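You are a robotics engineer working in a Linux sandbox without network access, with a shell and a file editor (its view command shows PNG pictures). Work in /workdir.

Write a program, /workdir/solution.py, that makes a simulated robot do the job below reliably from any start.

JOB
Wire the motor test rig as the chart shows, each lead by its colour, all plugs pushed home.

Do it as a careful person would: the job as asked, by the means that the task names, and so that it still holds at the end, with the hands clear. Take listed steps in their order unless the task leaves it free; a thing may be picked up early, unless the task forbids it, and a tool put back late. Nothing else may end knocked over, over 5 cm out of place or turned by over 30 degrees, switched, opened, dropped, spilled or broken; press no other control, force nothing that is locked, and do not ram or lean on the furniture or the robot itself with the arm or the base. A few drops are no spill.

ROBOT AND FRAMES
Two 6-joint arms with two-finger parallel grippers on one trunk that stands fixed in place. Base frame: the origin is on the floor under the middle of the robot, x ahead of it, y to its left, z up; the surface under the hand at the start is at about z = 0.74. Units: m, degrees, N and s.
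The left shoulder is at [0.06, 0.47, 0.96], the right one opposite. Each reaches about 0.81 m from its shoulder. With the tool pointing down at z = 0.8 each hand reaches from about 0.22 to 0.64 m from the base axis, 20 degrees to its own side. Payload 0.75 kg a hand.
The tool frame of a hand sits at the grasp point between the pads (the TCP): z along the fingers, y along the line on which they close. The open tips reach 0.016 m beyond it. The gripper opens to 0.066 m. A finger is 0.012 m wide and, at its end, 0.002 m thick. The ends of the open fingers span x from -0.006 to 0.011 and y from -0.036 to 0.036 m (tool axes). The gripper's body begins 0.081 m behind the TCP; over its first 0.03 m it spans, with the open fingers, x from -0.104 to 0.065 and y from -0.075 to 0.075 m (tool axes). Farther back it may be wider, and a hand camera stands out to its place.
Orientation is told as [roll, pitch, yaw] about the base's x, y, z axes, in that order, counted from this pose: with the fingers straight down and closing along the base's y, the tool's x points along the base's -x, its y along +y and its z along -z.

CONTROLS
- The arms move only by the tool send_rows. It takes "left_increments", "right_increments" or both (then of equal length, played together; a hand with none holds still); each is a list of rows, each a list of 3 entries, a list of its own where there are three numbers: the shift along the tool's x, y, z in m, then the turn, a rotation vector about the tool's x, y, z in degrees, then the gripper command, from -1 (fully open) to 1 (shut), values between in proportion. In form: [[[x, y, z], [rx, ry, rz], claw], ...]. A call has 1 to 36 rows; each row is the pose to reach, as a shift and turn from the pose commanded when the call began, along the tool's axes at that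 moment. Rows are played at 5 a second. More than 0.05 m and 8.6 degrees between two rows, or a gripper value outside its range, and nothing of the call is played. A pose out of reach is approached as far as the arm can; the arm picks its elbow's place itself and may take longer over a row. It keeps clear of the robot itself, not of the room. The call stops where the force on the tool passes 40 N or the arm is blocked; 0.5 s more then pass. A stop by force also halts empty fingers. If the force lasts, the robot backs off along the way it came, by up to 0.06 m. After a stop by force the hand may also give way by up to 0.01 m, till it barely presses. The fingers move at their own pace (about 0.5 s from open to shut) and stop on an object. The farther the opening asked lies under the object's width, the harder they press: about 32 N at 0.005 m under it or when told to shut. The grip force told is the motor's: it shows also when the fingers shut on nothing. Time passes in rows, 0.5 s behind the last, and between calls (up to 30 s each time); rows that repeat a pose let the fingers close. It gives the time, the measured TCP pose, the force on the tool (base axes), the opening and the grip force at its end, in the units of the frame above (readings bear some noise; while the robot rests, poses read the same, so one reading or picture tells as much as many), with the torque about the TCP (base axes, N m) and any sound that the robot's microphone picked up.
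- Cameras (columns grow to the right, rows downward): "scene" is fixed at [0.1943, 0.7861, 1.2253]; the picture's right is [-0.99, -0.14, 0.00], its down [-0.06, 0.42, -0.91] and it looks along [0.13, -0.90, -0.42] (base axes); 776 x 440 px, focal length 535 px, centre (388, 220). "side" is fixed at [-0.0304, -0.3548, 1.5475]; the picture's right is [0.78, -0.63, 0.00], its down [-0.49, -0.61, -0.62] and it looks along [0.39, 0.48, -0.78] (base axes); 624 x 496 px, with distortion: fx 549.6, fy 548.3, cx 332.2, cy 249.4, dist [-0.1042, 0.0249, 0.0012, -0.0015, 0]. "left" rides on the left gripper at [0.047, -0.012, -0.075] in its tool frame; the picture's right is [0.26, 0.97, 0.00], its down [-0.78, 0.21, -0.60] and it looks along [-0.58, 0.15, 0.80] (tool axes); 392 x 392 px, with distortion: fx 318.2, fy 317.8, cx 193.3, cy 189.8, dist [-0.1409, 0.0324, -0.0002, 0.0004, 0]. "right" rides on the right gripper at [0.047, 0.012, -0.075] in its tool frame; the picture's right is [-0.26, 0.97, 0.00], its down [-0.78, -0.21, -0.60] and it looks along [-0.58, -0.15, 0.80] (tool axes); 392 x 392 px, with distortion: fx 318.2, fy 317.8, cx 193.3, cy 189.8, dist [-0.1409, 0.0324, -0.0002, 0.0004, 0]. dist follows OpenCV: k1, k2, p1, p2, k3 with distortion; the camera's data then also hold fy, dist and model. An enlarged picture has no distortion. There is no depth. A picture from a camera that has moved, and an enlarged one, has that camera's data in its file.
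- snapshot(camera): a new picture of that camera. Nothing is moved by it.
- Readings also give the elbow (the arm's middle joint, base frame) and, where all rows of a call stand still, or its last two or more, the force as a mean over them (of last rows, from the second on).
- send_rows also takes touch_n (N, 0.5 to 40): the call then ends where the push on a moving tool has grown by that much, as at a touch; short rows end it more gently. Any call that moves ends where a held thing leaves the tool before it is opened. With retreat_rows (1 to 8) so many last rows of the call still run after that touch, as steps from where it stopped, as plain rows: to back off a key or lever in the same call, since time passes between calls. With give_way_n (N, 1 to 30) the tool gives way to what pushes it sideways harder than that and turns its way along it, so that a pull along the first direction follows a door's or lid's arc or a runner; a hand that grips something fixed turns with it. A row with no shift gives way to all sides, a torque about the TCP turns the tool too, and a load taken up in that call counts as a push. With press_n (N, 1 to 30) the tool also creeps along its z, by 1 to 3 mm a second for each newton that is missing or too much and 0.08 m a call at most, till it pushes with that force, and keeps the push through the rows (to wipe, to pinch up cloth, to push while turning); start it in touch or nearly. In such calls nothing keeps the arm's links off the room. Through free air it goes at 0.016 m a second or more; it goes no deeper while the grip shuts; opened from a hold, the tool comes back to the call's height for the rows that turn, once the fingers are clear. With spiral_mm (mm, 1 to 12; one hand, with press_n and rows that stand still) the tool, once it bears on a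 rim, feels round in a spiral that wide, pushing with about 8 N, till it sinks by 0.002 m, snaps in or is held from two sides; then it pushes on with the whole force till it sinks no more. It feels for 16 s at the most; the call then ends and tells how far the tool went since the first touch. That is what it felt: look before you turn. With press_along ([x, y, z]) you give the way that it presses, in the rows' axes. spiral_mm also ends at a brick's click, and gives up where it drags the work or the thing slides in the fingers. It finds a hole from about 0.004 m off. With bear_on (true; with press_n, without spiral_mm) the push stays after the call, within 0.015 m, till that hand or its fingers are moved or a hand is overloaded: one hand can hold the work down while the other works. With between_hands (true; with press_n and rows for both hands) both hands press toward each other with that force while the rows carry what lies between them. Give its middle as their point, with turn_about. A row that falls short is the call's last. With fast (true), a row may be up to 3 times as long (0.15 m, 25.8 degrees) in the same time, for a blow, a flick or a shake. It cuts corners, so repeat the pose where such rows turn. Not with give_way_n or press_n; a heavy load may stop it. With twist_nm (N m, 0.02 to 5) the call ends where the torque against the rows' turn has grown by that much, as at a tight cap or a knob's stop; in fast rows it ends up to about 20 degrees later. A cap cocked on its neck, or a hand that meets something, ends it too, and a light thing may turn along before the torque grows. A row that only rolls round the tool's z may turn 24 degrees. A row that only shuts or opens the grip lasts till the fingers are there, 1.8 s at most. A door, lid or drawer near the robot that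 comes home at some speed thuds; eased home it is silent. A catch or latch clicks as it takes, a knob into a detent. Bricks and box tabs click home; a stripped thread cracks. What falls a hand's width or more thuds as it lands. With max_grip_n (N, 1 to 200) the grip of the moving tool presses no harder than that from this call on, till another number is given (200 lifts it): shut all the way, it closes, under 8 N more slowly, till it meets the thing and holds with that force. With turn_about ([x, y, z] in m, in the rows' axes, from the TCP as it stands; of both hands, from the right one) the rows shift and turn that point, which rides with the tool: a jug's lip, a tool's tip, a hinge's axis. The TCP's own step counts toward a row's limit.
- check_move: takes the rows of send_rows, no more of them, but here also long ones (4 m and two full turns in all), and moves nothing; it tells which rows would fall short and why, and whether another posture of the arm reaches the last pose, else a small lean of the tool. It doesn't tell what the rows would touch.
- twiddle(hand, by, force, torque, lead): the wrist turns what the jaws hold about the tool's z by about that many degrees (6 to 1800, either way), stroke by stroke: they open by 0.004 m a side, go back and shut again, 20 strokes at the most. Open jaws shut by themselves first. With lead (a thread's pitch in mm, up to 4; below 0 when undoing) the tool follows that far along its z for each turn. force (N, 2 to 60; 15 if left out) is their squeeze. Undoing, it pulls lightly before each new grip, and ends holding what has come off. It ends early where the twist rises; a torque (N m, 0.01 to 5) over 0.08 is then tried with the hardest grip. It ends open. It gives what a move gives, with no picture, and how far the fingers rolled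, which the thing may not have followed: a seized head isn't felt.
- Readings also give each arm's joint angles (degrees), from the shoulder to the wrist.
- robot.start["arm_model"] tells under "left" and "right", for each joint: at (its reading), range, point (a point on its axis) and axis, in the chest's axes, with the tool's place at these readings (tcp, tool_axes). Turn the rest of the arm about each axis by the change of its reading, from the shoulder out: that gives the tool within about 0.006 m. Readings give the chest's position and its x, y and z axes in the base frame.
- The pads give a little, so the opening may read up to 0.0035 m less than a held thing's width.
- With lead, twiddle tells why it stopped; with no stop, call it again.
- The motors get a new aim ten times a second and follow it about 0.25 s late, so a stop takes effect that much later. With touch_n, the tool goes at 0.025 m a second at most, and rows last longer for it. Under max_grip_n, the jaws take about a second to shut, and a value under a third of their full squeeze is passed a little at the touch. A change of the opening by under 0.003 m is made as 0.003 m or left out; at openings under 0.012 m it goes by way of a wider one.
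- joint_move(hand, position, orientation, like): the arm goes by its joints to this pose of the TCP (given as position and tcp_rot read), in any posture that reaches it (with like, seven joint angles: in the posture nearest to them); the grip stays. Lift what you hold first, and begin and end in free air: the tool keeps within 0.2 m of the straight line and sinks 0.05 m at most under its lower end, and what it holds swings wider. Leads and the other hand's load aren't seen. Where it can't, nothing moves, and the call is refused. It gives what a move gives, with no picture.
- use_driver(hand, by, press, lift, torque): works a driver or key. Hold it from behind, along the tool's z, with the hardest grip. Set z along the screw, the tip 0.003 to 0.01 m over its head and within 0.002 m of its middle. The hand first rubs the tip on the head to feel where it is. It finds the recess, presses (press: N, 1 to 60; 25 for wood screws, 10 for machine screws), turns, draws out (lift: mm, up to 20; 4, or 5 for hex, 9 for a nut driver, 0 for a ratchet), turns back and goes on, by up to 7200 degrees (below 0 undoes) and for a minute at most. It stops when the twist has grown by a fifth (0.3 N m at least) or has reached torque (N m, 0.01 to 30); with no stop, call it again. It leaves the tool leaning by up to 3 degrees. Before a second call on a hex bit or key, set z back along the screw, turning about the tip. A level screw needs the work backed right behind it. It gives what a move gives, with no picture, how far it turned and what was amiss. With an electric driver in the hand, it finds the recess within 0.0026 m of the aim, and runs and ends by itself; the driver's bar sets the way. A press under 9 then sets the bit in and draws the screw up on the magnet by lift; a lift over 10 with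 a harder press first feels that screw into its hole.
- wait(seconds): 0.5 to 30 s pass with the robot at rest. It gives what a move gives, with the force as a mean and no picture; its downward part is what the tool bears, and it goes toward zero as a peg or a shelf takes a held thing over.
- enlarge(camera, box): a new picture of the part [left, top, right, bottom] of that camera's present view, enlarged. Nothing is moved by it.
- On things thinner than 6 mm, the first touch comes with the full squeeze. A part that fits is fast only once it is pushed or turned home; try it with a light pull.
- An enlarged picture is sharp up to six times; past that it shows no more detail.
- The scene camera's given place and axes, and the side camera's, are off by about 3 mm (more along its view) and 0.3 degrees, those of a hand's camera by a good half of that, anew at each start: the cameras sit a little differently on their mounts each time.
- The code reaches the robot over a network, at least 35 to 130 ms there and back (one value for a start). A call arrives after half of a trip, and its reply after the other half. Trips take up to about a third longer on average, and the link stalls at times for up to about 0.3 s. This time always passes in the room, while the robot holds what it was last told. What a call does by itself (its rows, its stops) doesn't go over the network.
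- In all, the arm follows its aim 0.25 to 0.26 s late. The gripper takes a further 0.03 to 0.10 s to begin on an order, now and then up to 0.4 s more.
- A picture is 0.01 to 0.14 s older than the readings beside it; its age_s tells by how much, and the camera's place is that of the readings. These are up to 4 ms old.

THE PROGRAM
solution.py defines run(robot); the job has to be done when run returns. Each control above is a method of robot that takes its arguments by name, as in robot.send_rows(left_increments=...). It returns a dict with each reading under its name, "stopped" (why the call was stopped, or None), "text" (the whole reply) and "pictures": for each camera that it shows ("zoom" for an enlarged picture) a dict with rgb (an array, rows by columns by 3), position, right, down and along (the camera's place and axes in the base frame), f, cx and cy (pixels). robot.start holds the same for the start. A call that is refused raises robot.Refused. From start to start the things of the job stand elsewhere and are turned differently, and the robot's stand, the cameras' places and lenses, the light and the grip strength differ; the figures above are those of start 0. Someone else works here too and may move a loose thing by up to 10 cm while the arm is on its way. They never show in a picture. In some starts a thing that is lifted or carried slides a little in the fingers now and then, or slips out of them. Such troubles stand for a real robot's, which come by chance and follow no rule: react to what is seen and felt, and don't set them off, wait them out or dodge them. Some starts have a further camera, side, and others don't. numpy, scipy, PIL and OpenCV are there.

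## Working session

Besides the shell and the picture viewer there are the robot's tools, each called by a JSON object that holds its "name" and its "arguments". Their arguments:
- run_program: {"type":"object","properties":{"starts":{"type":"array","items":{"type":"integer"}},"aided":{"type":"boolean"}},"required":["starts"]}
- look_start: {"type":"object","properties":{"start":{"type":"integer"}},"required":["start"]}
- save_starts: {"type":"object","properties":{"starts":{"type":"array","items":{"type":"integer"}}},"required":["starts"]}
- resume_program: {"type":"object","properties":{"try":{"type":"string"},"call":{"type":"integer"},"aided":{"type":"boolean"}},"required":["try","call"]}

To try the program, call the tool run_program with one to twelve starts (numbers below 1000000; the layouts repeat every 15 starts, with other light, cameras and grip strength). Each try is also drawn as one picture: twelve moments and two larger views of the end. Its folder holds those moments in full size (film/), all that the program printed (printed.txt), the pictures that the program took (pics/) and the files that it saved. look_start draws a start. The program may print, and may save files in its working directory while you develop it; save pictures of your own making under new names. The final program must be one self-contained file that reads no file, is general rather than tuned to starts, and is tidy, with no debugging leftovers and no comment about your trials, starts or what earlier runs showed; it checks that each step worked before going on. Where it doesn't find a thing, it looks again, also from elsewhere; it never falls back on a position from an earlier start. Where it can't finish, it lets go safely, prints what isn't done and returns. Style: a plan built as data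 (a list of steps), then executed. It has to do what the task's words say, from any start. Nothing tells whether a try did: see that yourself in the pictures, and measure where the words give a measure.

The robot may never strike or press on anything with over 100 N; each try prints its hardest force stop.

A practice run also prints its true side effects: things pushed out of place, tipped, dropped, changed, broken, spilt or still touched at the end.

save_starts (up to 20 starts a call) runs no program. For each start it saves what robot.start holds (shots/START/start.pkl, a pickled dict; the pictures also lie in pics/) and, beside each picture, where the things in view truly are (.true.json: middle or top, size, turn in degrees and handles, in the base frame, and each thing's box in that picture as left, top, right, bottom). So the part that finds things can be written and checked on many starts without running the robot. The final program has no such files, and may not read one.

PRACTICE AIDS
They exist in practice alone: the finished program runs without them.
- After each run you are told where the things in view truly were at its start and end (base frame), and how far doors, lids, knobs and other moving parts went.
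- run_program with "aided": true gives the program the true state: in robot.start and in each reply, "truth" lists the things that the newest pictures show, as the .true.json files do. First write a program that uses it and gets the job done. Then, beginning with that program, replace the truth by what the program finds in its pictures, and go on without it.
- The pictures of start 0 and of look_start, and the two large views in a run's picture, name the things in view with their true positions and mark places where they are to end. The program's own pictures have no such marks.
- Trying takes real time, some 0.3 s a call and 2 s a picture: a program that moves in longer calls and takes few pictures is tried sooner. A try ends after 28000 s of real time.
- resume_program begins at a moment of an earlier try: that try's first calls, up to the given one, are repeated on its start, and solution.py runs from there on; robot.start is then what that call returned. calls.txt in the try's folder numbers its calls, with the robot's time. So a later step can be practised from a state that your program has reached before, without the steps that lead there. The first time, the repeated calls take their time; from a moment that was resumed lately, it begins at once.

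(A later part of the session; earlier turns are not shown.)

```bash
cd /workdir && cat src/c_arm.py src/d_bench.py
```

```text
# ---------------------------------------------------------------- the arms

JOINTS = [0, 1, 3, 4, 5, 6]                                   # the third listed joint is rigid
PLAY = np.array([0.28, 0.58, 0.38, 0.2, 0.1, 0.25]) * DEG     # how far friction holds each joint behind its aim
STIFFNESS = np.array([83, 290, 228, 55, 105, 21])             # N m per radian that a joint is held off its aim
WIDEST = 0.066
BASE_FRONT, BASE_TOP = 0.185, 0.875                           # what the hand keeps clear of
HAND_REAR = np.array([(x, side * y, z) for x, y, z in ((0.065, 0.03, -0.085), (0.03, 0.075, -0.06)) for side in (-1, 1)])


class Arm:
    """One arm, in terms of its own readings."""

    def __init__(self, robot, name):
        self.robot, self.name = robot, name
        self.side = 1 if name == "left" else -1
        model = robot.start["arm_model"][name]
        self.chest = frame(robot.start["chest position"], np.array(robot.start["chest axes"]).T)
        self.zero, self.limits = (np.radians([model[key][j] for j in JOINTS]) for key in ("at", "range"))
        self.pivots, self.axes = (np.array([model[key][j] for j in JOINTS]) for key in ("point", "axis"))
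        self.axes /= norm(self.axes, axis=1, keepdims=True)
        self.flange = frame(model["tcp"], Rotation.from_matrix(np.array(model["tool_axes"]).T).as_matrix())
        self.lag, self.claw, self.snapped = np.zeros(6), -1.0, False
        self.note(robot.start)
        self.told_mount = inv(self.pose) @ View(robot.start["pictures"][name]).told
        self.mount, self.mount_found = self.told_mount, False

    def note(self, reply):
        turn = Rotation.from_euler("xyz", reply[self.name + "_tcp_rot"], degrees=True).as_matrix()
        self.pose = frame(reply[self.name + "_position"], turn @ leaning(0)[:3, :3])
        self.angles = self.solve(self.pose, np.radians(reply[self.name + "_joint angles"])[JOINTS])
        self.width = reply[self.name + "_width"]
        self.force = np.array(reply[self.name + "_contact_force"])

    def chain(self, angles):
        """The tool's pose and the Jacobian at these joint angles."""
        pose, pivots, axes = self.chest, [], []
        for pivot, axis, turn in zip(self.pivots, self.axes, Rotation.from_rotvec(
                self.axes * (angles - self.zero)[:, None]).as_matrix()):
            pivots.append(carried(pose, pivot))
            axes.append(pose[:3, :3] @ axis)
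            pose = pose @ frame(pivot - turn @ pivot, turn)
        pose = pose @ self.flange
        return pose, np.hstack([np.cross(axes, pose[:3, 3] - pivots), axes]).T

    def solve(self, goal, angles=None):
        """Joint angles for a pose, sought from the given ones or else from the usual posture."""
        if angles is None:
            bearing = np.arctan2(self.side * (self.pivots[0, 1] - goal[1, 3]), goal[0, 3] - self.pivots[0, 0])
            roll = bearing + self.side * yaw_of(goal @ inv(leaning(0)))
            angles = self.solve(goal, np.array([bearing, 0.4, 1.8, -0.4, 0.9, roll]))
            if angles[4] < 0:
                angles[3:] = angles[3] + np.pi, -angles[4], angles[5] + np.pi
            angles = (angles + np.pi) % (2 * np.pi) - np.pi
        for _ in range(30):
            pose, jacobian = self.chain(angles)
            step = np.linalg.solve(jacobian.T @ jacobian + 1e-6 * np.eye(6), jacobian.T @ gap(pose, goal))
            angles = angles + step * min(1, 0.4 / (np.abs(step).max() + 1e-9))
            if np.abs(step).max() < 1e-4:
                break
        return angles

    def ease(self, goal):
        """How far a pose is from the joints' limits, a straight elbow or wrist and the robot's base; below 0: too near."""
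        angles = self.solve(goal)
        if norm(gap(self.chain(angles)[0], goal)) > 1e-3:
            return -1.0
        room = np.minimum(angles - self.limits[:, 0], self.limits[:, 1] - angles).min()
        x, _, z = carried(goal, HAND_REAR).T
        return min(room - 8 * DEG, angles[2] - 35 * DEG, angles[4] - 8 * DEG, angles[4] * np.cos(angles[3]),
                   10 * np.maximum(x - BASE_FRONT, z - BASE_TOP).min())

    def send(self, rows):
        reply = self.robot.send_rows(**{self.name + "_increments": rows})
        self.note(reply)
        self.snapped |= "snap" in str(reply.get("heard"))
        return reply

    def follow(self, goals, stride=0.025, push=None):
        """Pass through the poses along straight lines, aiming past the last by what friction holds back.

        With push, a force and a torque at the tool, the aim is such that the arm exerts it at the last pose.
        Tells whether the move ran to its end.
        """
        end = self.solve(goals[-1], self.angles if norm(gap(self.pose, goals[-1])) < 0.3 else None)
        jacobian = self.chain(end)[1]
        heading = np.linalg.lstsq(jacobian, gap(goals[-2] if len(goals) > 1 else self.pose, goals[-1]), rcond=1e-3)[0]
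        firmness = np.clip(np.abs(heading) / (0.12 * DEG) - 0.4, 0, 1)
        lag = (1 - firmness) * np.clip(self.lag, -PLAY, PLAY) + firmness * np.sign(heading) * PLAY
        if push is not None:
            lag = 0.8 * PLAY * np.tanh(np.linalg.lstsq(jacobian, np.r_[push[:3], 0, 0, 0], rcond=1e-3)[0]
                                       / (0.4 * norm(push[:3]))) + jacobian.T @ push / STIFFNESS
        aims = [self.chain(self.angles + self.lag)[0], *goals[:-1], self.chain(end + lag)[0]]
        path = []
        for start, goal in zip(aims, aims[1:]):
            leg = gap(start, goal)
            count = int(np.ceil(max(norm(leg[:3]) / stride, norm(leg[3:]) / (5 * DEG), 1)))
            path += [nudged(start, leg * k / count) for k in range(1, count + 1)]
        path += path[-1:] * int(np.clip(1 + abs(heading[3]) / (3 * DEG), 1, 5))      # the wrist is slow to settle
        origin, before = aims[0], self.angles
        while path:
            part, path = path[:36], path[36:]
            steps = [gap(np.eye(4), inv(origin) @ pose) for pose in part]
            if self.send([[s[:3].tolist(), np.degrees(s[3:]).tolist(), self.claw] for s in steps])["stopped"]:
                self.lag = np.zeros(6)
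                return False
            origin = part[-1]
        self.lag = lag + end - self.angles
        if push is None:
            slid = 0.7 * firmness * (np.abs(self.angles - before) > 0.3 * DEG)
            self.lag = slid * lag + (1 - slid) * np.clip(self.lag, -PLAY, PLAY)
        return True

    def set_opening(self, width, at_once=True):
        self.claw = float(np.clip(1 - 2 * width / WIDEST, -1, 1))
        if at_once:
            self.send([[[0, 0, 0], [0, 0, 0], self.claw]] * 3)

    def fingers(self, mount=None):
        """The fingers, then their slides, as (shape, pose) in the camera's frame."""
        eye = inv(self.mount if mount is None else mount)
        return [(FINGERS[side][part], eye @ level(0, side * self.width / 2, 0)) for part in (0, 1) for side in (-1, 1)]

    def look(self, around=None, size=0):
        """A picture by the hand's camera: whole, or enlarged about a point in the camera's frame."""
        if around is None:
            return View(self.robot.snapshot(camera=self.name)["pictures"][self.name])
        whole = View(self.robot.start["pictures"][self.name])
        corner = np.clip(whole.project(around) - size / 2, 0, np.array(whole.rgb.shape[1::-1]) - size)
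        box = [int(v) for v in (*corner, *(corner + size))]
        return View(self.robot.enlarge(camera=self.name, box=box)["pictures"]["zoom"])

    def find_mount(self):
        """Measure where the camera sits on the hand by how it sees the fingers."""
        view, best = self.look(), None
        for start in np.array([(0, 0, 0), (0.002, 0, 0.002), (-0.002, 0, -0.002)]):
            result = fit(view, [shape for shape, _ in self.fingers()[:2]],
                         lambda shift: [pose for _, pose in self.fingers(frame(shift) @ self.told_mount)[:2]],
                         np.zeros(3), np.eye(3) * 0.003 ** 2, self.fingers()[2:], guess=start)
            if best is None or share_found(result) > share_found(best):
                best = result
        if share_found(best) > 0.6:
            self.mount, self.mount_found = frame(best.state) @ self.told_mount, True


# ---------------------------------------------------------------- where things truly are

class Bench:
    """A joint belief about the boxes' places, the table's height and the errors of both arms' readings.

    The state holds (x, y, yaw) for each box, the table's height, and for each arm six joint offsets
    and six numbers for the error that these leave, which fades as the arm moves on.
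    Poses are given out in the rig's frame, which is that of the middle box.
    """

    DRIFT = np.array([0.0012] * 3 + [0.35 * DEG] * 3)

    def __init__(self, arms, row):
        x, y, yaw = row
        self.state, self.covariance = np.zeros(34), np.zeros((34, 34))
        self.state[:10] = [v for b in BOXES
                           for v in (x - b.along_row * np.sin(yaw), y + b.along_row * np.cos(yaw), yaw)] + [TABLE_Z]
        shared = np.vstack([[[1, 0, -b.along_row], [0, 1, 0], [0, 0, 1]] for b in BOXES]) * (0.015, 0.02, 3 * DEG)
        own = [0.002, 0.002, 0.7 * DEG] * 3 + [0.003] + [*np.array([1, 1, 1, 2.5, 2.5, 2.5]) * DEG, *self.DRIFT] * 2
        self.covariance[:9, :9] = shared @ shared.T
        self.covariance += np.diag(np.square(own))
        self.slots = {arm.name: 10 + 12 * k for k, arm in enumerate(arms)}
        self.last_seen_at = {arm.name: arm.pose for arm in arms}
        self.filled = set()

    @staticmethod
    def placed(index, state):
        """A box's pose in the base frame."""
        return level(*state[3 * index:3 * index + 2], state[9], state[3 * index + 2])

    @property
    def rig(self):
        return self.placed(1, self.state)

    def box(self, index):
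        return inv(self.rig) @ self.placed(index, self.state)

    def socket(self, name):
        index, offset = SOCKETS[name]
        return self.box(index) @ level(0, offset, SOCKET_HEIGHT)

    def seat(self, name):
        """The pose of a plug that is home in a socket."""
        return self.socket(name) @ level(-PLUG_NOSE, 0, 0)

    def seated_solids(self, camera, but=None):
        """The plugs in the sockets, as (shape, pose) in the camera's frame."""
        return [(shape, inv(camera) @ self.seat(name)) for name in self.filled - {but}
                for shape in (PLUG_BODY, PLUG_SLEEVE, PLUG_CORD)]

    def room(self, tool, opening, but=None):
        """How far a hand at this pose stays from the boxes and the plugs in them."""
        points = np.vstack([carried(self.box(index), skin) for index, skin in enumerate(BOX_SKINS)]
                           + [carried(self.seat(name), PLUG_SKIN) for name in self.filled - {but}])
        parts = [(PALM, tool)] + [(shape, tool @ level(0, side * opening / 2, 0))
                                  for side in (-1, 1) for shape in FINGERS[side]]
        return min(shape.distance(carried(inv(pose), points)) for shape, pose in parts)

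    def kept_share(self, arm, pose):
        way = gap(self.last_seen_at[arm.name], pose)
        return 0.98 * np.exp(-norm(way[:3]) / 0.25 - norm(way[3:]) / 1.0)

    def error(self, arm, pose, angles):
        slot = self.slots[arm.name]
        return (arm.chain(angles)[1] @ self.state[slot:slot + 6]
                + self.kept_share(arm, pose) * self.state[slot + 6:slot + 12])

    def tool(self, arm, view=None):
        """Where the arm's tool truly is, or was for a picture just taken."""
        pose = arm.pose if view is None else view.told @ inv(arm.told_mount)
        return inv(self.rig) @ nudged(pose, self.error(arm, pose, arm.angles))

    def reading_for(self, arm, goal):
        """What the arm will read when its tool truly is at the goal."""
        reading = goal = self.rig @ goal
        angles = arm.angles if norm(gap(arm.pose, goal)) < 0.3 else None
        for _ in range(2):
            angles = arm.solve(reading, angles)
            reading = nudged(goal, -self.error(arm, reading, angles))
        return reading

    def sight(self, arm, view, screens=(), tries=1, needed=0.62):
        """Learn from the boxes and sockets in a hand camera's picture; returns the fit if it was good."""
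        slot, pose = self.slots[arm.name], view.told @ inv(arm.told_mount)
        drift, kept = slice(slot + 6, slot + 12), self.kept_share(arm, pose)
        self.state[drift] *= kept
        self.covariance[drift] *= kept
        self.covariance[:, drift] *= kept
        self.covariance[drift, drift] += np.diag(self.DRIFT ** 2 * (1 - kept ** 2))
        self.last_seen_at[arm.name] = pose
        jacobian = arm.chain(arm.angles)[1]
        marks = [(index, level(-0.0002, offset, SOCKET_HEIGHT)) for index, offset in SOCKETS.values()]

        def poses_of(state):
            eye = inv(nudged(pose, jacobian @ state[slot:slot + 6] + state[drift]) @ arm.mount)
            boxes = [eye @ self.placed(index, state) for index in range(len(BOXES))]
            return boxes + [boxes[index] @ mark for index, mark in marks for _ in SOCKET_SHAPES]

        result = best_fit(view, BOX_SHAPES + SOCKET_SHAPES * len(SOCKETS), poses_of, self.state, self.covariance,
                          arm.fingers() + list(screens), tries)
        if share_found(result) < needed or result.support.sum() < 15:
            return None
        self.state, self.covariance = result.state, result.covariance
        return result
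```

```bash
cd /workdir && cat src/e_topview.py src/f_hand.py
```

```text
# ---------------------------------------------------------------- the leads on the table

Sighting = namedtuple("Sighting", "view camera solids")
Layer = namedtuple("Layer", "sighting seen cores wide")


def ramp(value, low, high):
    return np.clip((value - low) / (high - low), 0, 1)


def patch(x0, x1, y0, y1):
    return lattice((x0, y0, 0), (x1, y1, 0), 0.002)


def disc(size):
    return cv2.getStructuringElement(cv2.MORPH_ELLIPSE, (size, size))


def likeness(rgb, ground):
    """How much each pixel looks like each lead, from 0 to 1, where the bare mat would have the ground's colour."""
    red, blue = np.moveaxis(tints(rgb) - tints(ground), -1, 0)
    chroma, hue = np.hypot(red, blue), np.degrees(np.arctan2(blue, red))
    darker = np.log((ground[..., 1] + 10.0) / (rgb[..., 1] + 10.0))
    glaring = ramp(chroma, 0.1, 0.16) * ramp(np.abs(hue + 45), 45, 35) * ramp(darker, 0.06, 0)
    like = {"red": ramp(chroma, 0.3, 0.5) * ramp(np.abs(hue - 3), 30, 20),
            "yellow": np.maximum(ramp(chroma, 0.18, 0.32) * ramp(np.abs(hue + 70), 40, 30), glaring),
            "blue": ramp(chroma, 0.15, 0.3) * ramp(np.abs(hue - 105), 35, 22)}
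    like["black"] = ramp(darker + np.minimum(red, darker), 0.27, 0.47) * ramp(sum(like.values()), 0.7, 0.3)
    return {colour: values.astype(np.float32) for colour, values in like.items()}


def on_mat(rgb, seen):
    """Which cells of a picture from above lie on the mat, whether bare or under a lead."""
    usual = np.median(rgb[seen], 0)
    bare = (norm(tints(rgb) - tints(usual), axis=-1) < 0.14) & (rgb[..., 1] > 0.4 * usual[1])
    bare = cv2.morphologyEx((bare | ~seen).astype(np.uint8), cv2.MORPH_OPEN, disc(7))
    return cv2.morphologyEx(bare, cv2.MORPH_CLOSE, disc(33)) > 0


def breaks(mask):
    """The cells that lie between two pieces of a mask."""
    count, labels, stats, _ = cv2.connectedComponentsWithStats(mask.astype(np.uint8), connectivity=4)
    return sum(cv2.dilate((labels == k).astype(np.uint8), disc(13)) for k in range(1, count) if stats[k, -1] > 20) > 1


class TopView:
    """The table before the boxes as seen from above, pieced together from the hand cameras' pictures."""

    CELL, CORNER = 0.0015, np.array([-0.35, -0.45])

    def __init__(self):
        xs, ys = np.meshgrid(np.arange(self.CORNER[0], 0.04, self.CELL), np.arange(self.CORNER[1], 0.45, self.CELL))
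        self.points = np.stack([xs, ys, np.full(xs.shape, PLUG_HALF)], -1)
        self.layers, self.maps = [], dict.fromkeys(CHART, np.zeros(xs.shape, np.float32))
        self.sums = {colour: np.zeros((2, *xs.shape), np.float32) for colour in CHART}

    def add(self, sighting):
        """Take in a picture, less what the solids in it hide."""
        view, camera, solids = sighting
        free = np.full(view.rgb.shape[:2], 255, np.uint8)
        for shape, pose in solids:
            outline = view.project(carried(pose, view.outline(shape, pose)[0]))
            if len(outline):
                cv2.fillPoly(free, [np.round(outline).astype(np.int32)], 0)
        points = carried(inv(camera), self.points)
        pixels = view.project(points)
        seen = view.shows(pixels) & (points[..., 2] > 0.01) & (view.sample(pixels, cv2.erode(free, disc(9))) == 255)
        if not seen.any():
            return
        rgb = view.sample(pixels, cv2.GaussianBlur(view.rgb, (0, 0), 0.7))
        mat = (seen & on_mat(rgb, seen)).astype(np.float32)
        around = cv2.GaussianBlur(np.dstack([rgb, np.ones_like(mat)]) * mat[..., None], (0, 0), 8)
        rgb = np.where(mat[..., None], rgb, around[..., :3] / (around[..., 3:] + 1e-6)).astype(np.uint8)
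        ground = cv2.medianBlur(rgb, 33)
        likes, vivid, cores, wide = likeness(rgb, ground), np.ptp(rgb / (ground + 1.0), axis=-1), {}, {}
        for colour, like in likes.items():
            others = sum(values for other, values in likes.items() if other not in (colour, "black"))
            weight = seen * ramp(cv2.dilate(others, np.ones((5, 5))), 0.7, 0.3)
            cores[colour] = like * weight * mat > 0.5
            if colour != "black" and cores[colour].any():
                cores[colour] &= vivid > 0.6 * np.median(vivid[cores[colour]])
            # Closing fills in the tops of plugs where glare has washed their colour out.
            filled = cv2.morphologyEx(like * weight * mat, cv2.MORPH_CLOSE, disc(7))
            self.sums[colour] += filled, np.maximum(weight, filled)
            self.maps[colour] = self.sums[colour][0] / np.maximum(self.sums[colour][1], 1)
            wide[colour] = cv2.dilate(filled, disc(5))
        self.layers.append(Layer(sighting, seen.astype(np.float32), cores, wide))

    def read(self, image, points):
        """A map's values at rows of points."""
        return cv2.remap(image, ((points[..., :2] - self.CORNER) / self.CELL).astype(np.float32), None, cv2.INTER_LINEAR)

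    def share(self, colours, pose, *rectangle):
        """How much of a rectangle in the frame of a pose is taken up by leads of these colours."""
        return sum(self.read(self.maps[colour], carried(pose, patch(*rectangle))[None]).mean() for colour in colours)

    def risk(self, but, points):
        """For each row of points in space, how likely a lead other than the given one runs through any of them.

        A lead can only be where every picture that shows the place has its colour.
        """
        least = {colour: np.full(points.shape[:2], 2.0) for colour in CHART if colour != but}
        for layer in self.layers:
            eye = layer.sighting.camera[:3, 3]
            below = eye + (points - eye) * (eye[2] - PLUG_HALF) / (eye[2] - points[..., 2:])
            seen = self.read(layer.seen, below) > 0.9
            for colour, values in least.items():
                values[seen] = np.minimum(values, self.read(layer.wide[colour], below))[seen]
        worst = np.max(list(least.values()), 0)
        return np.sort(np.where(worst > 1, 0.3, worst), 1)[:, -4:].mean(1)

    def crossings(self):
        """The pairs of leads of which the first runs over the second.

        The lower lead is seen broken there. So is the black one beside any colour, so its breaks count for less.
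        """
        votes = {(upper, lower): (1 if lower == "black" else 2) * sum(
            (breaks(layer.cores[lower]) & layer.cores[upper]).any() for layer in self.layers)
            for upper, lower in permutations(CHART, 2)}
        log("over", {k: int(v) for k, v in votes.items() if v})  # dev
        return {pair for pair in votes if votes[pair] > votes[pair[::-1]]}

    def blobs(self, colour, count, doubted=()):
        """Poses and scores of the patches of a colour that are most like a lying plug, at most so many.

        Patches score less where they agree with doubted poses.
        """
        image = self.maps[colour]
        thick = cv2.GaussianBlur(image, (0, 0), 0.003 / self.CELL)
        spots = self.points[thick > max(0.35, np.sort(thick, None)[-2000])]
        if not len(spots):
            return []
        headings, scores = np.arange(-180, 180, 4) * DEG, []
        for heading in headings:
            def cover(*rectangle):
                return self.read(image, spots[:, None] + carried(level(0, 0, 0, heading), patch(*rectangle))).mean(1)

            corners = [cover(0, end * 0.015, side * 0.003, side * 0.005) for end in (-1, 1) for side in (-1, 1)]
            bare = (cover(-0.014, 0.014, 0.011, 0.013) + cover(-0.014, 0.014, -0.013, -0.011)
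                    + cover(-0.03, -0.018, 0.006, 0.008) + cover(-0.03, -0.018, -0.008, -0.006)
                    + 2 * cover(0.018, 0.026, -0.005, 0.005))
            doubt = sum((norm(spots - pose[:3, 3], axis=1) < 0.02) * (np.cos(heading - yaw_of(pose)) > 0) for pose in doubted)
            scores.append((0.6 * np.mean(corners, 0) + 0.4 * np.min(corners, 0) + 0.3 * cover(-0.036, -0.016, -0.001, 0.001)
                           - 0.2 * bare) * (0.6 + 0.4 * 0.6 ** doubt))
        scores, found = np.array(scores), []
        while len(found) < count and scores.max() > 0.35:
            turn, spot = np.unravel_index(scores.argmax(), scores.shape)
            found.append((level(*spots[spot], headings[turn]), scores.max()))
            x, y, _ = carried(inv(found[-1][0]), spots).T
            scores[:, (np.abs(x + 0.005) < 0.03) & (np.abs(y) < 0.009)] = 0
        return found

    def plugs(self, colour, count, doubted=()):
        """Poses and scores of the likeliest lying plugs of a colour, judged by both their patch and their outline."""
        found = []
        for blob, score in self.blobs(colour, count + 2, doubted):
            fits = [(0.3, blob)]
            for (view, camera, solids), seen, _, _ in self.layers:
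                if self.read(seen, carried(blob, PLUG_SKIN)[None]).mean() > 0.7 and max(share for share, _ in fits) < 0.8:
                    pose, share = fit_plug(view, inv(camera) @ blob, SCANNED, solids, tries=6 if score > 0.55 else 1)
                    fits.append((share, camera @ pose))
            share, pose = max(fits, key=lambda pair: pair[0])
            log("   cand", colour, mm(blob[:2, 3]), "%.0f blob %.2f" % (yaw_of(blob) / DEG, score), np.round([f[0] for f in fits[1:]], 2), truth_gap(pose, colour))  # dev
            found.append((level(*pose[:2, 3], PLUG_HALF, yaw_of(pose)), 0.6 * score + 0.4 * share))
        return sorted(found, key=lambda pair: -pair[1])[:count]


# ---------------------------------------------------------------- handling plugs

OPENING, HOVER, CARRY_HEIGHT = 0.024, 0.06, 0.06
SKIM = 0.004        # how much higher than for a grip the fingers slide along, to pass over cords on the table
BEHIND = -0.07      # the foremost x at which a lifted plug clears those in the sockets

# How to take a plug, all in its frame: the tool's pose, where the fingers come down if cords
# hang over the plug, and where it is drawn to before it is lifted.
Way = namedtuple("Way", "grip landing leaving")


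def grip_pose(tilt, along=-0.003):
    """The tool's pose in the frame of a plug that it holds, with the fingertips just clear of the table."""
    return level(along, 0, 0.002 - PLUG_HALF + 0.005 * abs(np.sin(tilt))) @ leaning(tilt) @ frame(-FINGER_TIP)


def drawn_back(tool, distance):
    return tool @ level(0, 0, -distance)


def raised(pose, height):
    """The pose, lifted to this height if it is lower."""
    return level(0, 0, max(0, height - pose[2, 3])) @ pose


def levelled(pose):
    return level(*pose[:3, 3], yaw_of(pose))


def unrolled(pose):
    return levelled(pose) @ twist(0, 0, 0, 0, -np.arcsin(pose[2, 0]), 0)


class Hand:
    """An arm that moves in the rig's frame. While it holds a plug, held is that plug's pose in the tool's frame."""

    def __init__(self, arm, bench):
        self.arm, self.bench = arm, bench
        self.held, self.lifted_from, self.sighted = None, None, False

    @property
    def pose(self):
        return self.bench.tool(self.arm)

    def ease(self, *goals):
        return min(self.arm.ease(self.bench.rig @ goal) for goal in goals)

    def go(self, *goals, stride=0.025, within=0.008):
        """Move the tool through the poses, and on to the last until it is there."""
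        for _ in range(3):
            ran = self.arm.follow([self.bench.reading_for(self.arm, goal) for goal in goals], stride)
            if self.held is not None and self.arm.width < 0.006:
                self.held = None
                raise Failed("the plug slipped out of the fingers")
            if not ran:
                raise Failed("the %s arm was stopped" % self.arm.name)
            miss, goals = gap(self.pose, goals[-1]), goals[-1:]
            log("   go", self.arm.name, mm(goals[-1][:3, 3]), "miss", six(miss), np.round(self.arm.angles / DEG), self.arm.force)  # dev
            if norm(miss[:3]) < within and norm(miss[3:]) < 2 * DEG:
                return
            if self.held is not None and norm(miss[:3]) > 0.012 and norm(self.arm.force) > 7:
                raise Failed("the lead is caught")
        if norm(miss[:3]) > 0.01 or norm(miss[3:]) > 5 * DEG:
            raise Failed("the %s arm does not get there" % self.arm.name)

    def travel(self, goal, opening):
        """Move the empty hand over the leads to a pose, and open it so far on the way."""
        self.arm.set_opening(opening, at_once=False)
        self.go(raised(self.pose, 0.09), raised(goal, 0.09), goal, stride=0.035)

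    def move_plug(self, *poses, **options):
        self.go(*[pose @ inv(self.held) for pose in poses], **options)

    def look(self, around=None, size=200, but=None, **options):
        """Take a picture, enlarged about a point if one is given, and learn from the boxes in it."""
        arm, bench = self.arm, self.bench
        view = arm.look(None if around is None else carried(inv(self.pose @ arm.mount), around), size)
        screens = bench.seated_solids(bench.tool(arm, view) @ arm.mount)
        if self.held is not None:
            screens += [(shape, inv(arm.mount) @ self.held) for shape in (*PLUG_SHAPES, PLUG_CORD)]
        self.sighted = bench.sight(arm, view, screens, **options) is not None
        camera = bench.tool(arm, view) @ arm.mount
        boxes = [(shape, inv(camera) @ bench.box(index)) for index, shape in enumerate(BOX_SHAPES)]
        return Sighting(view, camera, arm.fingers() + bench.seated_solids(camera, but) + boxes)

    def locate(self, plug, colour):
        """Look closely at a plug that lies flat on the table or else propped on a cord; returns its pose."""
        top = TopView()
        top.add(self.look())
        view, camera, solids = self.look(plug[:3, 3])
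        pose, share = fit_plug(view, inv(camera) @ plug, LYING, solids, tries=4)
        found = levelled(camera @ pose)
        if share < 0.8:
            if fit_plug(view, inv(camera) @ found @ level(0, 0, 0, np.pi), LYING, solids, tries=3)[1] > max(share + 0.1, 0.7):
                raise Failed("the %s plug lies the other way round" % colour)
            pose, other = fit_plug(view, inv(camera) @ plug, PROPPED, solids, tries=10)
            log("  flat %.2f propped %.2f" % (share, other), six(gap(np.eye(4), inv(plug) @ camera @ pose)))  # dev
            if other > share + 0.12:
                found, share = raised(unrolled(camera @ pose), PLUG_HALF), other
        tint = top.share([colour], found, -0.024, 0.012, -0.004, 0.004)
        log("  lying %.2f tint %.2f" % (share, tint), six(gap(plug, found)), "z", mm(found[2, 3]), truth_gap(found, colour))  # dev
        if share < 0.5 or tint < 0.2:
            raise Failed("the %s plug is not where it was seen" % colour)
        return found

    def close_on(self, grip):
        self.arm.set_opening(0)
        log("  width", self.arm.width)  # dev
        if not 0.009 < self.arm.width < 0.0128:
            raise Failed("the fingers closed on %s" % ("nothing" if self.arm.width < 0.01 else "more than the plug"))
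        self.held = inv(grip)

    def take(self, plug, way, colour):
        """Pick a plug up from the table."""
        x, y = way.landing
        landing = level(x, y, SKIM if x or y else 0) @ way.grip
        self.travel(drawn_back(plug @ landing, HOVER), OPENING)
        if not y:
            plug = self.locate(plug, colour)
        if x or y:
            flat = levelled(plug)
            self.go(drawn_back(flat @ landing, 0.022), stride=0.008, within=0.003)
            self.go(flat @ landing, flat @ level(max(x, -0.03), 0, SKIM) @ way.grip, stride=0.008)
            plug = self.locate(plug, colour)
            self.go(levelled(plug) @ level(-0.012, 0, SKIM) @ way.grip, stride=0.008, within=0.003)
        else:
            self.go(drawn_back(plug @ way.grip, 0.022), stride=0.008, within=0.003)
        plug = self.locate(plug, colour)
        self.go(plug @ way.grip, stride=0.008, within=0.003)
        self.close_on(way.grip)
        plug = levelled(self.pose @ self.held)
        self.lifted_from = plug @ level(*way.leaving, 0)
        slide = plug, plug @ level(max(way.leaving[0], x, -0.03), 0, 0), self.lifted_from
        self.move_plug(*[level(0, 0, SKIM) @ pose for pose in slide], raised(self.lifted_from, 0.035), stride=0.012)
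        self.check_hold(self.look((self.pose @ self.held)[:3, 3]).view)

    def check_hold(self, view):
        """Measure how the plug sits in the fingers; tells whether that worked."""
        for scale, tries in ((0.5, 1), (1.5, 8)):
            pose, share = fit_plug(view, inv(self.arm.mount) @ self.held, HELD * scale, self.arm.fingers(), tries)
            if share > 0.8:
                break
        log("  held %.2f" % share, six(gap(np.eye(4), inv(self.held) @ self.arm.mount @ pose)), truth_gap(self.pose @ self.arm.mount @ pose))  # dev
        if share > 0.55:
            self.held = self.arm.mount @ pose
        return share > 0.55

    def carry(self, goal, via_y=None):
        """Bring the plug to a pose, first to the side and then ahead, so that its twin stays behind."""
        start, yaw = levelled(self.pose @ self.held), yaw_of(goal)
        x, y = min(goal[0, 3], BEHIND), goal[1, 3] if via_y is None else via_y
        self.move_plug(raised(start, CARRY_HEIGHT), level(min(start[0, 3], x), y, CARRY_HEIGHT, yaw),
                       level(x, y, CARRY_HEIGHT, yaw), level(x, goal[1, 3], CARRY_HEIGHT, yaw), goal, stride=0.02)

    def before(self, name, distance):
        """The pose of a plug whose pin ends so far before a socket."""
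        return self.bench.socket(name) @ level(-PLUG_TIP - distance, 0, 0)

    def tip_error(self, name):
        """Where the pin's tip is and how it is turned, in the frame of a socket."""
        return gap(np.eye(4), inv(self.bench.socket(name)) @ self.pose @ self.held @ level(PLUG_TIP, 0, 0))

    def line_up(self, name):
        """Bring the pin's tip just before the socket's hole, always from behind; tells whether it is in line."""
        for distance in (0.013, 0.004, None):
            self.look()
            sure = self.check_hold(self.look(carried(self.pose @ self.held, np.array([PLUG_NOSE, 0, 0]))).view)
            log("  tip", six(self.tip_error(name)), sure, self.sighted)  # dev
            tool = self.bench.seat(name) @ inv(self.held)
            if self.bench.room(tool, self.arm.width) < 0.002 or self.ease(tool) < -5 * DEG:
                raise Failed("the plug sits badly in the fingers")
            if distance:
                self.move_plug(self.before(name, distance), stride=0.008)
        return norm(self.tip_error(name)[1:3]) < 0.0025

    def press(self, name, force):
        """Push the held plug straight along the socket's axis."""
        arm, bench = self.arm, self.bench
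        goal = bench.reading_for(arm, self.before(name, -self.tip_error(name)[0] - 0.001 * (force > 1)) @ inv(self.held))
        push = (bench.rig @ bench.socket(name))[:3, 0] * force
        lever = goal[:3, :3] @ carried(self.held, np.array([PLUG_TIP, 0, 0]))
        ran = arm.follow([goal], 0.003, np.r_[push, np.cross(lever, push)])
        log("  press", force, six(self.tip_error(name)), arm.force, arm.width, arm.snapped)  # dev
        return ran

    def push_home(self, name):
        """Push ever harder till the plug snaps in or it is plain that it has missed the hole; tells if it snapped."""
        self.arm.snapped = False
        for force in (3, 6, 10, 14, 18, 22, 25, 28, 31):
            if not self.press(name, force) or self.arm.snapped or (force >= 10 and self.tip_error(name)[0] < 0.004):
                break
        self.press(name, force / 2)
        self.press(name, 0.5)
        return self.arm.snapped

    def insert(self, name):
        """Put the held plug home; the hand starts a little way before the socket."""
        for _ in range(4):
            if self.line_up(name):
                self.move_plug(self.before(name, -0.002), stride=0.004)
                if self.push_home(name):
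                    return
            self.move_plug(self.before(name, 0.026), stride=0.006)
        raise Failed("the plug does not go into %s" % name)

    def let_go(self):
        self.held = None
        self.arm.set_opening(OPENING)
        self.go(drawn_back(self.pose, HOVER), stride=0.015)

    def lay_down(self, spot):
        self.move_plug(raised(spot, 0.025), raised(spot, PLUG_HALF + 0.001), stride=0.01)
        self.let_go()

    def seated(self, name):
        """The pose in which a plug is seen in a socket, or None."""
        self.look()
        seat = self.bench.seat(name)
        view, camera, solids = self.look(seat[:3, 3], 160, but=name)
        pose, share = fit_plug(view, inv(camera) @ seat, SEATED, solids, 5, [PLUG_BODY, PLUG_SLEEVE])
        log("  seated %s %.2f" % (name, share), six(gap(np.eye(4), inv(seat) @ camera @ pose)), self.sighted, truth_gap(seat))  # dev
        return camera @ pose if share > 0.5 else None

    def push_again(self, name, plug):
        """Take hold of a plug that sticks out of a socket below the hand, and push it home."""
        grip = grip_pose(30 * DEG)
        for distance in (0.02, 0.0):
            self.go(drawn_back(levelled(plug) @ grip, distance), stride=0.008, within=0.003)
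        self.close_on(grip)
        self.push_home(name)
        self.let_go()
```

```bash
cd /workdir && cat src/g_job.py
```

```text
# ---------------------------------------------------------------- choosing how to take a plug

Choice = namedtuple("Choice", "merit hand way")
Attempt = namedtuple("Attempt", "plug way")

LANDINGS = np.array([(-x, y) for x in (0, 0.015, 0.03, 0.045, 0.06, 0.08) for y in (0, -0.015, 0.015, -0.03, 0.03)
                     if x > 0.02 or not y])
FRONT_COLUMN = lattice((0.0, -0.008, 0.008), (PLUG_TIP + 0.003, 0.008, 0.032), 0.004)
LEAST_EASE = -3 * DEG


class Approach:
    """Weighs the ways to take one plug so that no other lead gets between the fingers or onto the plug."""

    def __init__(self, hands, top, colour, plug, attempts):
        self.hands, self.bench, self.top, self.colour, self.plug = hands, hands[0].bench, top, colour, plug
        self.failed = [way for place, way in attempts if norm(gap(place, plug)[:3]) < 0.02]

    def risks(self, points, shifts):
        """What it costs that cords may run through these points of the plug's frame, shifted by each (x, y)."""
        moved = points + np.c_[shifts, np.zeros(len(shifts))][:, None]
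        return 25 * np.maximum(self.top.risk(self.colour, carried(self.plug, moved)) - 0.2, 0)

    def grips(self, tilts):
        """The grips for which there is room, with their costs."""
        for tilt in tilts:
            for along in (-0.003, -0.008, 0.002):
                grip = grip_pose(tilt * DEG, along)
                room = min(self.bench.room(drawn_back(self.plug @ grip, back), OPENING) for back in (0, 0.02, 0.04, HOVER))
                clutter = sum(self.top.share(CHART, self.plug, along - 0.006, along + 0.006, side * 0.01, side * 0.015)
                              for side in (-1, 1))
                if room > 0.001:
                    yield (10 * clutter + 500 * abs(along + 0.003) + 0.3 * abs(tilt - 30) + max(0, 5 - 1000 * room)
                           + 2 * sum(np.allclose(grip, way.grip) for way in self.failed)), grip

    def cheapest(self, hand, grip, shifts, costs, rises):
        """The cheapest shift at which the hand can stand, and its cost."""
        for k in costs.argsort():
            tools = [level(0, 0, rise) @ self.plug @ level(*shifts[k], 0) @ grip for rise in rises]
            if (hand.ease(*tools, drawn_back(tools[0], HOVER)) > LEAST_EASE
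                    and min(self.bench.room(tool, OPENING) for tool in tools) > 0.001):
                return shifts[k], costs[k]
        return shifts[0], np.inf

    def landing(self, hand, grip):
        rise = np.arange(0.004, 0.037, 0.004)[:, None] * grip[:3, 2] / grip[2, 2]
        shaft = lattice((-0.009, -0.016, 0), (0.009, 0.016, 0), 0.003)[:, None] + carried(grip, FINGER_TIP) + rise
        repeats = sum((LANDINGS == way.landing).all(1) for way in self.failed)
        costs = self.risks(shaft.reshape(-1, 3), LANDINGS) + np.abs(LANDINGS) @ (50, 150) + 8 * repeats
        return self.cheapest(hand, grip, LANDINGS, costs, [0])

    def leaving(self, hand, grip, landing):
        exits = carried(self.plug, np.array([(landing[0] - extra, landing[1], 0) for extra in (0, 0.012, 0.024, 0.036, 0.05)]))
        exits[:, 0] = np.minimum(exits[:, 0], BEHIND)
        exits = carried(inv(self.plug), exits)[:, :2]
        return self.cheapest(hand, grip, exits, self.risks(FRONT_COLUMN, exits) + np.arange(len(exits)), [0, 0.04])

    def best(self, tilts, goals=()):
        """The best hand and way among those that can bring the plug to the goals, or None."""
        best = None
        for cost, grip in sorted(self.grips(tilts), key=lambda pair: pair[0]):
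            for hand in self.hands if best is None or 10 - cost > best.merit else ():
                ease = hand.ease(*[pose @ grip for pose in (*goals, self.plug)])
                if ease > LEAST_EASE:
                    landing, cost_in = self.landing(hand, grip)
                    leaving, cost_out = self.leaving(hand, grip, landing)
                    merit = min(ease / DEG, 10) - cost - cost_in - cost_out
                    if merit > (best.merit if best else -np.inf):
                        best = Choice(merit, hand, Way(grip, landing, leaving))
        log("choose", mm(self.plug[:2, 3]), "%.0f" % (yaw_of(self.plug) / DEG), best and ("%.1f %s tilt %.0f along %.0f" % (best.merit, best.hand.arm.name, np.arcsin(best.way.grip[0, 2]) / DEG, 1e3 * carried(best.way.grip, FINGER_TIP)[0]), mm(best.way.landing).tolist(), mm(best.way.leaving).tolist()))  # dev
        return best

    def is_open(self):
        """Whether the plug can plainly be taken and lifted where it lies."""
        return self.risks(lattice((-0.03, -0.016, 0.004), (PLUG_TIP, 0.016, 0.032), 0.004), [(0, 0)])[0] < 3


# ---------------------------------------------------------------- the job

STATIONS = (0.27, 0.15, 0.04, -0.04, -0.15, -0.27)      # the y from which the table is scanned
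LEG = 0.125                                             # from the back of a plug to the middle of its lead
SPREAD = 0.13                                           # how far apart a lead's ends lie without dragging each other
TILTS = (30, 25, 35, 20, 40, 15, 10)                    # degrees; what a plug can be pushed home with
COLOUR_FOR = {name: colour for colour, names in CHART.items() for name in names}


def parking_pose(arm):
    return level(0.24, 0.38 * arm.side, 0.97) @ leaning(5 * DEG)


class Job:
    """The steps that a plan is made of."""

    def __init__(self, robot):
        self.robot, self.arms = robot, [Arm(robot, "left"), Arm(robot, "right")]
        self.bench, self.hands, self.busy = None, [], None
        self.last_seen, self.crossings, self.home = {}, set(), set()
        self.attempts = {colour: [] for colour in CHART}

    def use(self, hand):
        """Park the hand that has been at work, unless it is this one."""
        if self.busy not in (None, hand):
            arm = self.busy.arm
            arm.follow([self.bench.rig @ raised(self.busy.pose, 0.14), parking_pose(arm)], 0.04)
        self.busy = hand
        return hand

    def hand_for(self, *goals):
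        return self.use(max(self.hands, key=lambda hand: min(hand.ease(*goals), 5 * DEG) + 1e-3 * (hand is self.busy)))

    def park(self):
        self.use(None)

    def find_rig(self):
        """Find the row of boxes roughly: by the fixed cameras, or else by the hands' cameras from above."""
        for arm in self.arms:
            arm.follow([parking_pose(arm)], 0.04)
            arm.find_mount()
        fixed = [name for name in ("scene", "side") if name in self.robot.start["pictures"]]
        row, agreement = find_row([View(reply["pictures"][name]) for name in fixed
                                   for reply in (self.robot.start, self.robot.snapshot(camera=name))])
        log("row", row, agreement, [arm.mount_found for arm in self.arms])  # dev
        if agreement < 0.3:
            views = []
            for arm in self.arms:
                arm.follow([level(0.33, 0.1 * arm.side, 1.0) @ leaning(5 * DEG)], 0.04)
                views.append(arm.look())
                arm.follow([parking_pose(arm)], 0.04)
            row, agreement = find_row(views)
            log("row", row, agreement)  # dev
        if agreement < 0.3:
            raise Failed("the rig is not to be seen")
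        self.bench = Bench(self.arms, row)
        self.hands = [Hand(arm, self.bench) for arm in self.arms]
        _T["bench"] = self.bench  # dev

    def calibrate(self, side):
        """Let a hand look at the boxes from several places, to learn the errors of its arm's readings."""
        hand, own, good = self.use(self.hands[side < 0]), 1 - side, 0
        for index, back, y, z, tilt, yaw in ((own, 0.14, 0, 0.13, 25, 0), (own, 0.09, -0.02, 0.07, 30, 0),
                                             (1, 0.15, 0.09, 0.12, 30, -10), (1, 0.11, 0.04, 0.07, 33, 0)):
            goal = self.bench.box(index) @ level(-back, y * side, z, yaw * side * DEG) @ leaning(tilt * DEG)
            while hand.ease(goal) < 0 and goal[1, 3] * side < 0.2 and index == 1:
                goal = level(0, 0.02 * side, 0) @ goal
            hand.go(goal, stride=0.035)
            if not hand.arm.mount_found:
                hand.arm.find_mount()
            hand.look(tries=12, needed=0.62 if good else 0.75)
            good += hand.sighted
        if good < 2:
            raise Failed("the %s hand does not see the boxes" % hand.arm.name)

    def scan(self, top, y, x=-0.17):
        goal = level(x, np.clip(y, -0.33, 0.33), 0.17) @ leaning(-10 * DEG)
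        hand = self.hand_for(goal)
        hand.travel(goal, WIDEST)
        top.add(hand.look())
        save_top(top)  # dev

    def survey(self):
        top = TopView()
        for y in STATIONS[::-1]:
            self.scan(top, y)
        self.last_seen = {colour: [pose for pose, score in top.plugs(colour, 2) if score > 0.5] for colour in CHART}
        self.crossings = top.crossings()

    def wiring_order(self):
        """The leads in an order in which none drags one that lies on it, and finished ones cover few loose plugs."""
        ys = {colour: [self.bench.socket(name)[1, 3] for name in names] for colour, names in CHART.items()}

        def cover(colour, plug):
            left, right = ys[colour]
            vertex = (-0.05 - np.sqrt(LEG ** 2 - ((left - right) / 2) ** 2), (left + right) / 2)
            corners = np.array([(0, left), (-0.05, left), vertex, (-0.05, right), (0, right)], np.float32)
            inside = cv2.pointPolygonTest(corners, tuple(plug[:2, 3]), True)
            return ramp(abs(inside), 0.035, 0.01) + 0.3 * (inside > 0)

        def harm(first, later):
            travel = max((abs(plug[1, 3] - np.mean(ys[first])) for plug in self.last_seen[first]), default=0.1)
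            return sum(cover(first, plug) for plug in self.last_seen[later]) + 15 * travel * ((later, first) in self.crossings)

        return min(permutations(CHART), key=lambda order: sum(harm(*pair) for pair in combinations(order, 2)))

    def find_loose(self, colour, count):
        """At most so many plugs of a colour that lie on the table, from left to right, and the map that shows them."""
        top, found, doubted = TopView(), [], [attempt.plug for attempt in self.attempts[colour]]
        near = np.mean([pose[1, 3] for pose in self.last_seen[colour] or map(self.bench.socket, CHART[colour])])
        stations = sorted(STATIONS, key=lambda y: abs(y - near))
        places = [(near, -0.17)] + [(y, x) for ys in (stations[:3], stations[3:]) for x in (-0.17, -0.24) for y in ys]
        for k, place in enumerate(places):
            self.scan(top, *place)
            found = top.plugs(colour, count, doubted)
            if sum(score > (0.78 if k < 3 else 0.66) for _, score in found) == count:
                break
        plugs = sorted([pose for pose, score in found if score > 0.5], key=lambda pose: -pose[1, 3])
        if not plugs:
            raise Failed("no loose %s plug is to be seen" % colour)
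        self.last_seen[colour] = plugs
        return plugs, top

    def choose(self, colour, names):
        """Which loose plug to take next, for which socket and how; without a choice if it has to be moved first."""
        plugs, top = self.find_loose(colour, len(names))
        approaches = [Approach(self.hands, top, colour, plug, self.attempts[colour]) for plug in plugs]
        if not all(approach.is_open() for approach in approaches):
            for y, x in ((0.07, -0.19), (-0.06, -0.12)):
                self.scan(top, np.mean([plug[1, 3] for plug in plugs]) + y, x)
        options = []
        for name, approach, twin in zip(names, approaches * 2, (plugs * 2)[len(plugs) - 1::-1] * 2):
            seat = self.bench.seat(name)
            choice = approach.best(TILTS, [seat, seat @ level(-0.05, 0, 0)])
            spread = (seat[1, 3] - twin[1, 3]) * (1 if name == names[0] else -1)
            options.append(((choice.merit if choice else -25) - 50 * max(3 * (SPREAD - spread), spread - SPREAD),
                            name, approach, choice))
        return max(options, key=lambda option: option[0])[1:]

    def take(self, approach, choice):
        self.attempts[approach.colour].append(Attempt(approach.plug, choice.way))
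        self.use(choice.hand).take(approach.plug, choice.way, approach.colour)

    def bring_within_reach(self, approach, name):
        """Lay a plug on a free spot from which it can be taken straight to its socket."""
        colour, plug, seat = approach.colour, approach.plug, self.bench.seat(name)
        spots = [level(x, y + shift, PLUG_HALF, yaw * DEG) for x in (-0.1, -0.13, -0.16) for shift in (0, -0.025, 0.025)
                 for y in (plug[1, 3], inv(self.bench.rig)[1, 3], seat[1, 3]) for yaw in (0, -45, 45)]
        spots.sort(key=lambda spot: 3 * approach.top.share(CHART.keys() - {colour}, spot, -0.04, 0.04, -0.03, 0.03)
                   + abs(yaw_of(spot)) / 4 + norm(gap(plug, spot)[:3]))
        choice, grip = approach.best((*TILTS, 0)), grip_pose(20 * DEG)
        for spot in spots if choice else ():
            if (choice.hand.ease(spot @ choice.way.grip) > 0
                    and max(hand.ease(spot @ grip, seat @ grip) for hand in self.hands) > 3 * DEG):
                log("relay to", mm(spot[:3, 3]), yaw_of(spot) / DEG)  # dev
                self.take(approach, choice)
                choice.hand.carry(raised(spot, 0.04))
                choice.hand.lay_down(spot)
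                self.last_seen[colour] = [spot]
                return
        raise Failed("the %s plug lies where no hand can take it" % colour)

    def connect(self, colour):
        """Put one of a lead's loose plugs into one of its empty sockets."""
        names = [name for name in CHART[colour] if name not in self.bench.filled]
        if not names:
            return
        log("=== connect", colour, names)  # dev
        for _ in range(3):
            name, approach, choice = self.choose(colour, names)
            if choice:
                break
            self.bring_within_reach(approach, name)
        else:
            raise Failed("the %s plug cannot be brought to %s" % (colour, name))
        log("--> ", name)  # dev
        self.take(approach, choice)
        hand, y, via_y = choice.hand, self.bench.seat(name)[1, 3], None
        twins = [plug[1, 3] for plug in self.last_seen[colour] if plug is not approach.plug]
        if twins and approach.plug[0, 3] < -0.08:
            via_y = max(y, twins[0] + 0.12) if name == names[0] else min(y, twins[0] - 0.12)
            if hand.ease(level(BEHIND, via_y, CARRY_HEIGHT) @ inv(hand.held)) < 0:
                via_y = None
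        hand.carry(hand.before(name, 0.026), via_y)
        hand.insert(name)
        self.bench.filled.add(name)
        self.attempts[colour] = []
        self.last_seen[colour] = [level(0, np.clip(twin, y - 0.18, y + 0.18), 0) for twin in twins]
        hand.let_go()

    def inspect(self, name):
        """Look whether a socket's plug is there and home, and push it again if it sticks out."""
        self.home.discard(name)
        for tilt in (25, 15, 35):
            goal = drawn_back(self.bench.seat(name) @ grip_pose(tilt * DEG), HOVER)
            hand = self.hand_for(goal)
            hand.travel(goal, OPENING)
            plug = hand.seated(name)
            if plug is not None:
                break
        else:
            self.bench.filled.discard(name)
            return
        self.bench.filled.add(name)
        if (inv(self.bench.seat(name)) @ plug)[0, 3] < -0.0025:
            hand.push_again(name, plug)
            raise Failed("the plug in %s is not home" % name)
        self.home.add(name)

    def recover(self):
        """Lay down what the working hand holds, and draw the hand back."""
        hand = self.busy
        with suppress(Failed):
            if hand and hand.held is not None:
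                hand.move_plug(level(-0.02, 0, 0) @ hand.pose @ hand.held, stride=0.008)
                hand.carry(raised(hand.lifted_from, 0.04))
                hand.lay_down(hand.lifted_from)
        with suppress(Failed):
            if hand and (hand.held is not None or hand.pose[2, 3] < 0.07):
                hand.let_go()


def execute(job, plan, each_needed=False):
    """Run the steps in turn, each up to three times; tells whether it got to the end."""
    for step, *arguments in plan:
        for _ in range(3):
            try:
                step(job, *arguments)
                break
            except (Failed, job.robot.Refused) as trouble:
                log("FAILED", step.__name__, arguments, trouble)  # dev
                job.recover()
        else:
            if each_needed:
                return False
    return True


def run(robot):
    job = Job(robot)
    if execute(job, [(Job.find_rig,), (Job.calibrate, 1), (Job.calibrate, -1), (Job.survey,)], each_needed=True):
        order = job.wiring_order()
        log("plan", order)  # dev
        plan = [(Job.connect, colour) for colour in order for _ in CHART[colour]]
        plan += [(Job.inspect, name) for name in reversed(SOCKETS)]
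        for _ in range(4):
            execute(job, plan)
            if job.home == set(SOCKETS):
                break
    execute(job, [(Job.park,)])
    for name in SOCKETS:
        if name not in job.home:
            print("Not done: no %s plug is home in %s." % (COLOUR_FOR[name], name))
```

```bash
cd /workdir && cat src/z_dev.py build.sh brief.sh
```

```text
# ======== development hooks (not part of the final program)
import os, pickle, sys, time, traceback
np.set_printoptions(precision=4, suppress=True, linewidth=170)
_LOG = []
_T = {"t": 0.0, "calls": 0}
def log(*a):
    with open("dev.txt", "a") as f:
        print("[%3d %5.0fs]" % (_T["calls"], _T["t"]), *a, file=f)
def mm(v): return np.round(np.asarray(v) * 1e3, 1)
def six(v): return "%s mm %s deg" % (mm(v[:3]), np.round(np.degrees(v[3:]), 1))
class _Spy:
    def __init__(self, robot): self._r = robot; self.start = robot.start; self.truth = robot.start.get("truth"); self.Refused = robot.Refused
    def __getattr__(self, name):
        def call(**k):
            o = getattr(self._r, name)(**k)
            _T["calls"] += 1; _T["t"] = o.get("time") or _T["t"]
            if o.get("truth"): self.truth = _T["truth"] = o["truth"]
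            _LOG.append((name, k, {a: b for a, b in o.items() if a not in ("pictures", "text")}))
            if o.get("stopped"): log("STOP", o["stopped"])
            extra = [l for l in o["text"].split("\n") if not l.startswith(("time", "left_", "right_", "chest", "taken", "left joints", "right joints")) and "f, cx and cy" not in l and l != o.get("stopped")]
            if extra: log("TEXT", extra)
            return o
        return call
def truth_plugs(colour=None):
    t = _T.get("truth") or []
    t = t["things"] if isinstance(t, dict) else t
    return [inv(_T["bench"].rig) @ level(*a["centre"], (a["yaw"] + 90) * DEG) @ level(-0.003, 0, 0) for a in t
            if "banana" in a["name"] and (colour is None or a["name"].startswith(colour))]
def truth_gap(pose, colour=None):
    T = truth_plugs(colour)
    if not T: return ""
    g = min((gap(t, pose) for t in T), key=lambda g: norm(g[:3]))
    return "TRUE%s %.0f" % (np.round(g[:3] * 1e3).astype(int), g[5] / DEG)
def save_top(top):
    os.makedirs("tops", exist_ok=True)
    cls = sum(top.maps[c][..., None] * np.array(k) for c, k in dict(red=(0, 0, 255), yellow=(0, 255, 255), blue=(255, 80, 0), black=(255, 255, 255)).items()).clip(0, 255).astype(np.uint8)
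    cls[sum(l.seen for l in top.layers) == 0] = 60
    cv2.imwrite("tops/%03d.png" % _T["calls"], np.ascontiguousarray(cls.transpose(1, 0, 2)[::-1, ::-1]))
    v, cam, solids = top.layers[-1].sighting
    pickle.dump(dict(view={k: x for k, x in vars(v).items() if k != "tones"}, camera=cam, solids=[(s.points, p) for s, p in solids], n=len(top.layers),
                     truth={c: truth_plugs(c) for c in CHART}, filled=set(_T["bench"].filled), rig=_T["bench"].rig), open("tops/%03d.pkl" % _T["calls"], "wb"))
_fit = fit
_N = [0]
def overlay(view, shapes, poses, screens=(), margin=0.001):
    im = cv2.resize(view.rgb[..., ::-1], None, fx=2, fy=2, interpolation=cv2.INTER_CUBIC)
    for shape, pose in zip(shapes, poses):
        p, _ = view.outline(shape, pose, 5)
        if len(p):
            p = carried(pose, p); uv = view.project(p); h = hidden(p, screens, margin)
            for u, hh in zip(uv[view.shows(uv)], h[view.shows(uv)]):
                cv2.circle(im, tuple(np.round(u * 2 + .5).astype(int)), 1, (0, 255, 0) if hh else (255, 0, 255), -1)
    return im
_best_fit = best_fit
def best_fit(view, shapes, poses_of, mean, covariance, screens, tries):
    r = _best_fit(view, shapes, poses_of, mean, covariance, screens, tries)
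    if sys._getframe(2).f_code.co_name == "plugs": return r
    _N[0] += 1
    kind = "box" if len(shapes) > 5 else "plug"
    os.makedirs("fits", exist_ok=True)
    name = "fits/%03d_%03d_%s" % (_T["calls"], _N[0], kind)
    cv2.imwrite(name + ".jpg", overlay(view, shapes, poses_of(r.state), screens, 0.0008), [cv2.IMWRITE_JPEG_QUALITY, 70])
    log("   fit", name[5:], "%.2f of %d" % (share_found(r), r.counts.sum()), ("%s/%s" % (r.support.astype(int), r.counts.astype(int))) if kind == "plug" else "")
    return r
_run = run
def run(robot):
    try:
        _run(_Spy(robot))
    except Exception:
        log(traceback.format_exc()); print(traceback.format_exc()[-600:])
    finally:
        pickle.dump(dict(start={a: b for a, b in robot.start.items()}, log=_LOG), open("log.pkl", "wb"))
#!/bin/bash
cd /workdir
cat src/[a-y]_*.py > lib.py
cat lib.py $1 src/z_dev.py > solution.py
python3 -c "import ast;ast.parse(open('/workdir/solution.py').read())"
#!/bin/bash
# compact story of a run
for r in "$@"; do echo "##### $r"; grep -E "plan|===|FAILED|STOP|TEXT|-->|relay|Trace|choose|over |Error|propped" $r/dev.txt | grep -v "heard: snap" | sed -e 's/array//g; s/  */ /g' | cut -c1-150 | uniq; done
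```

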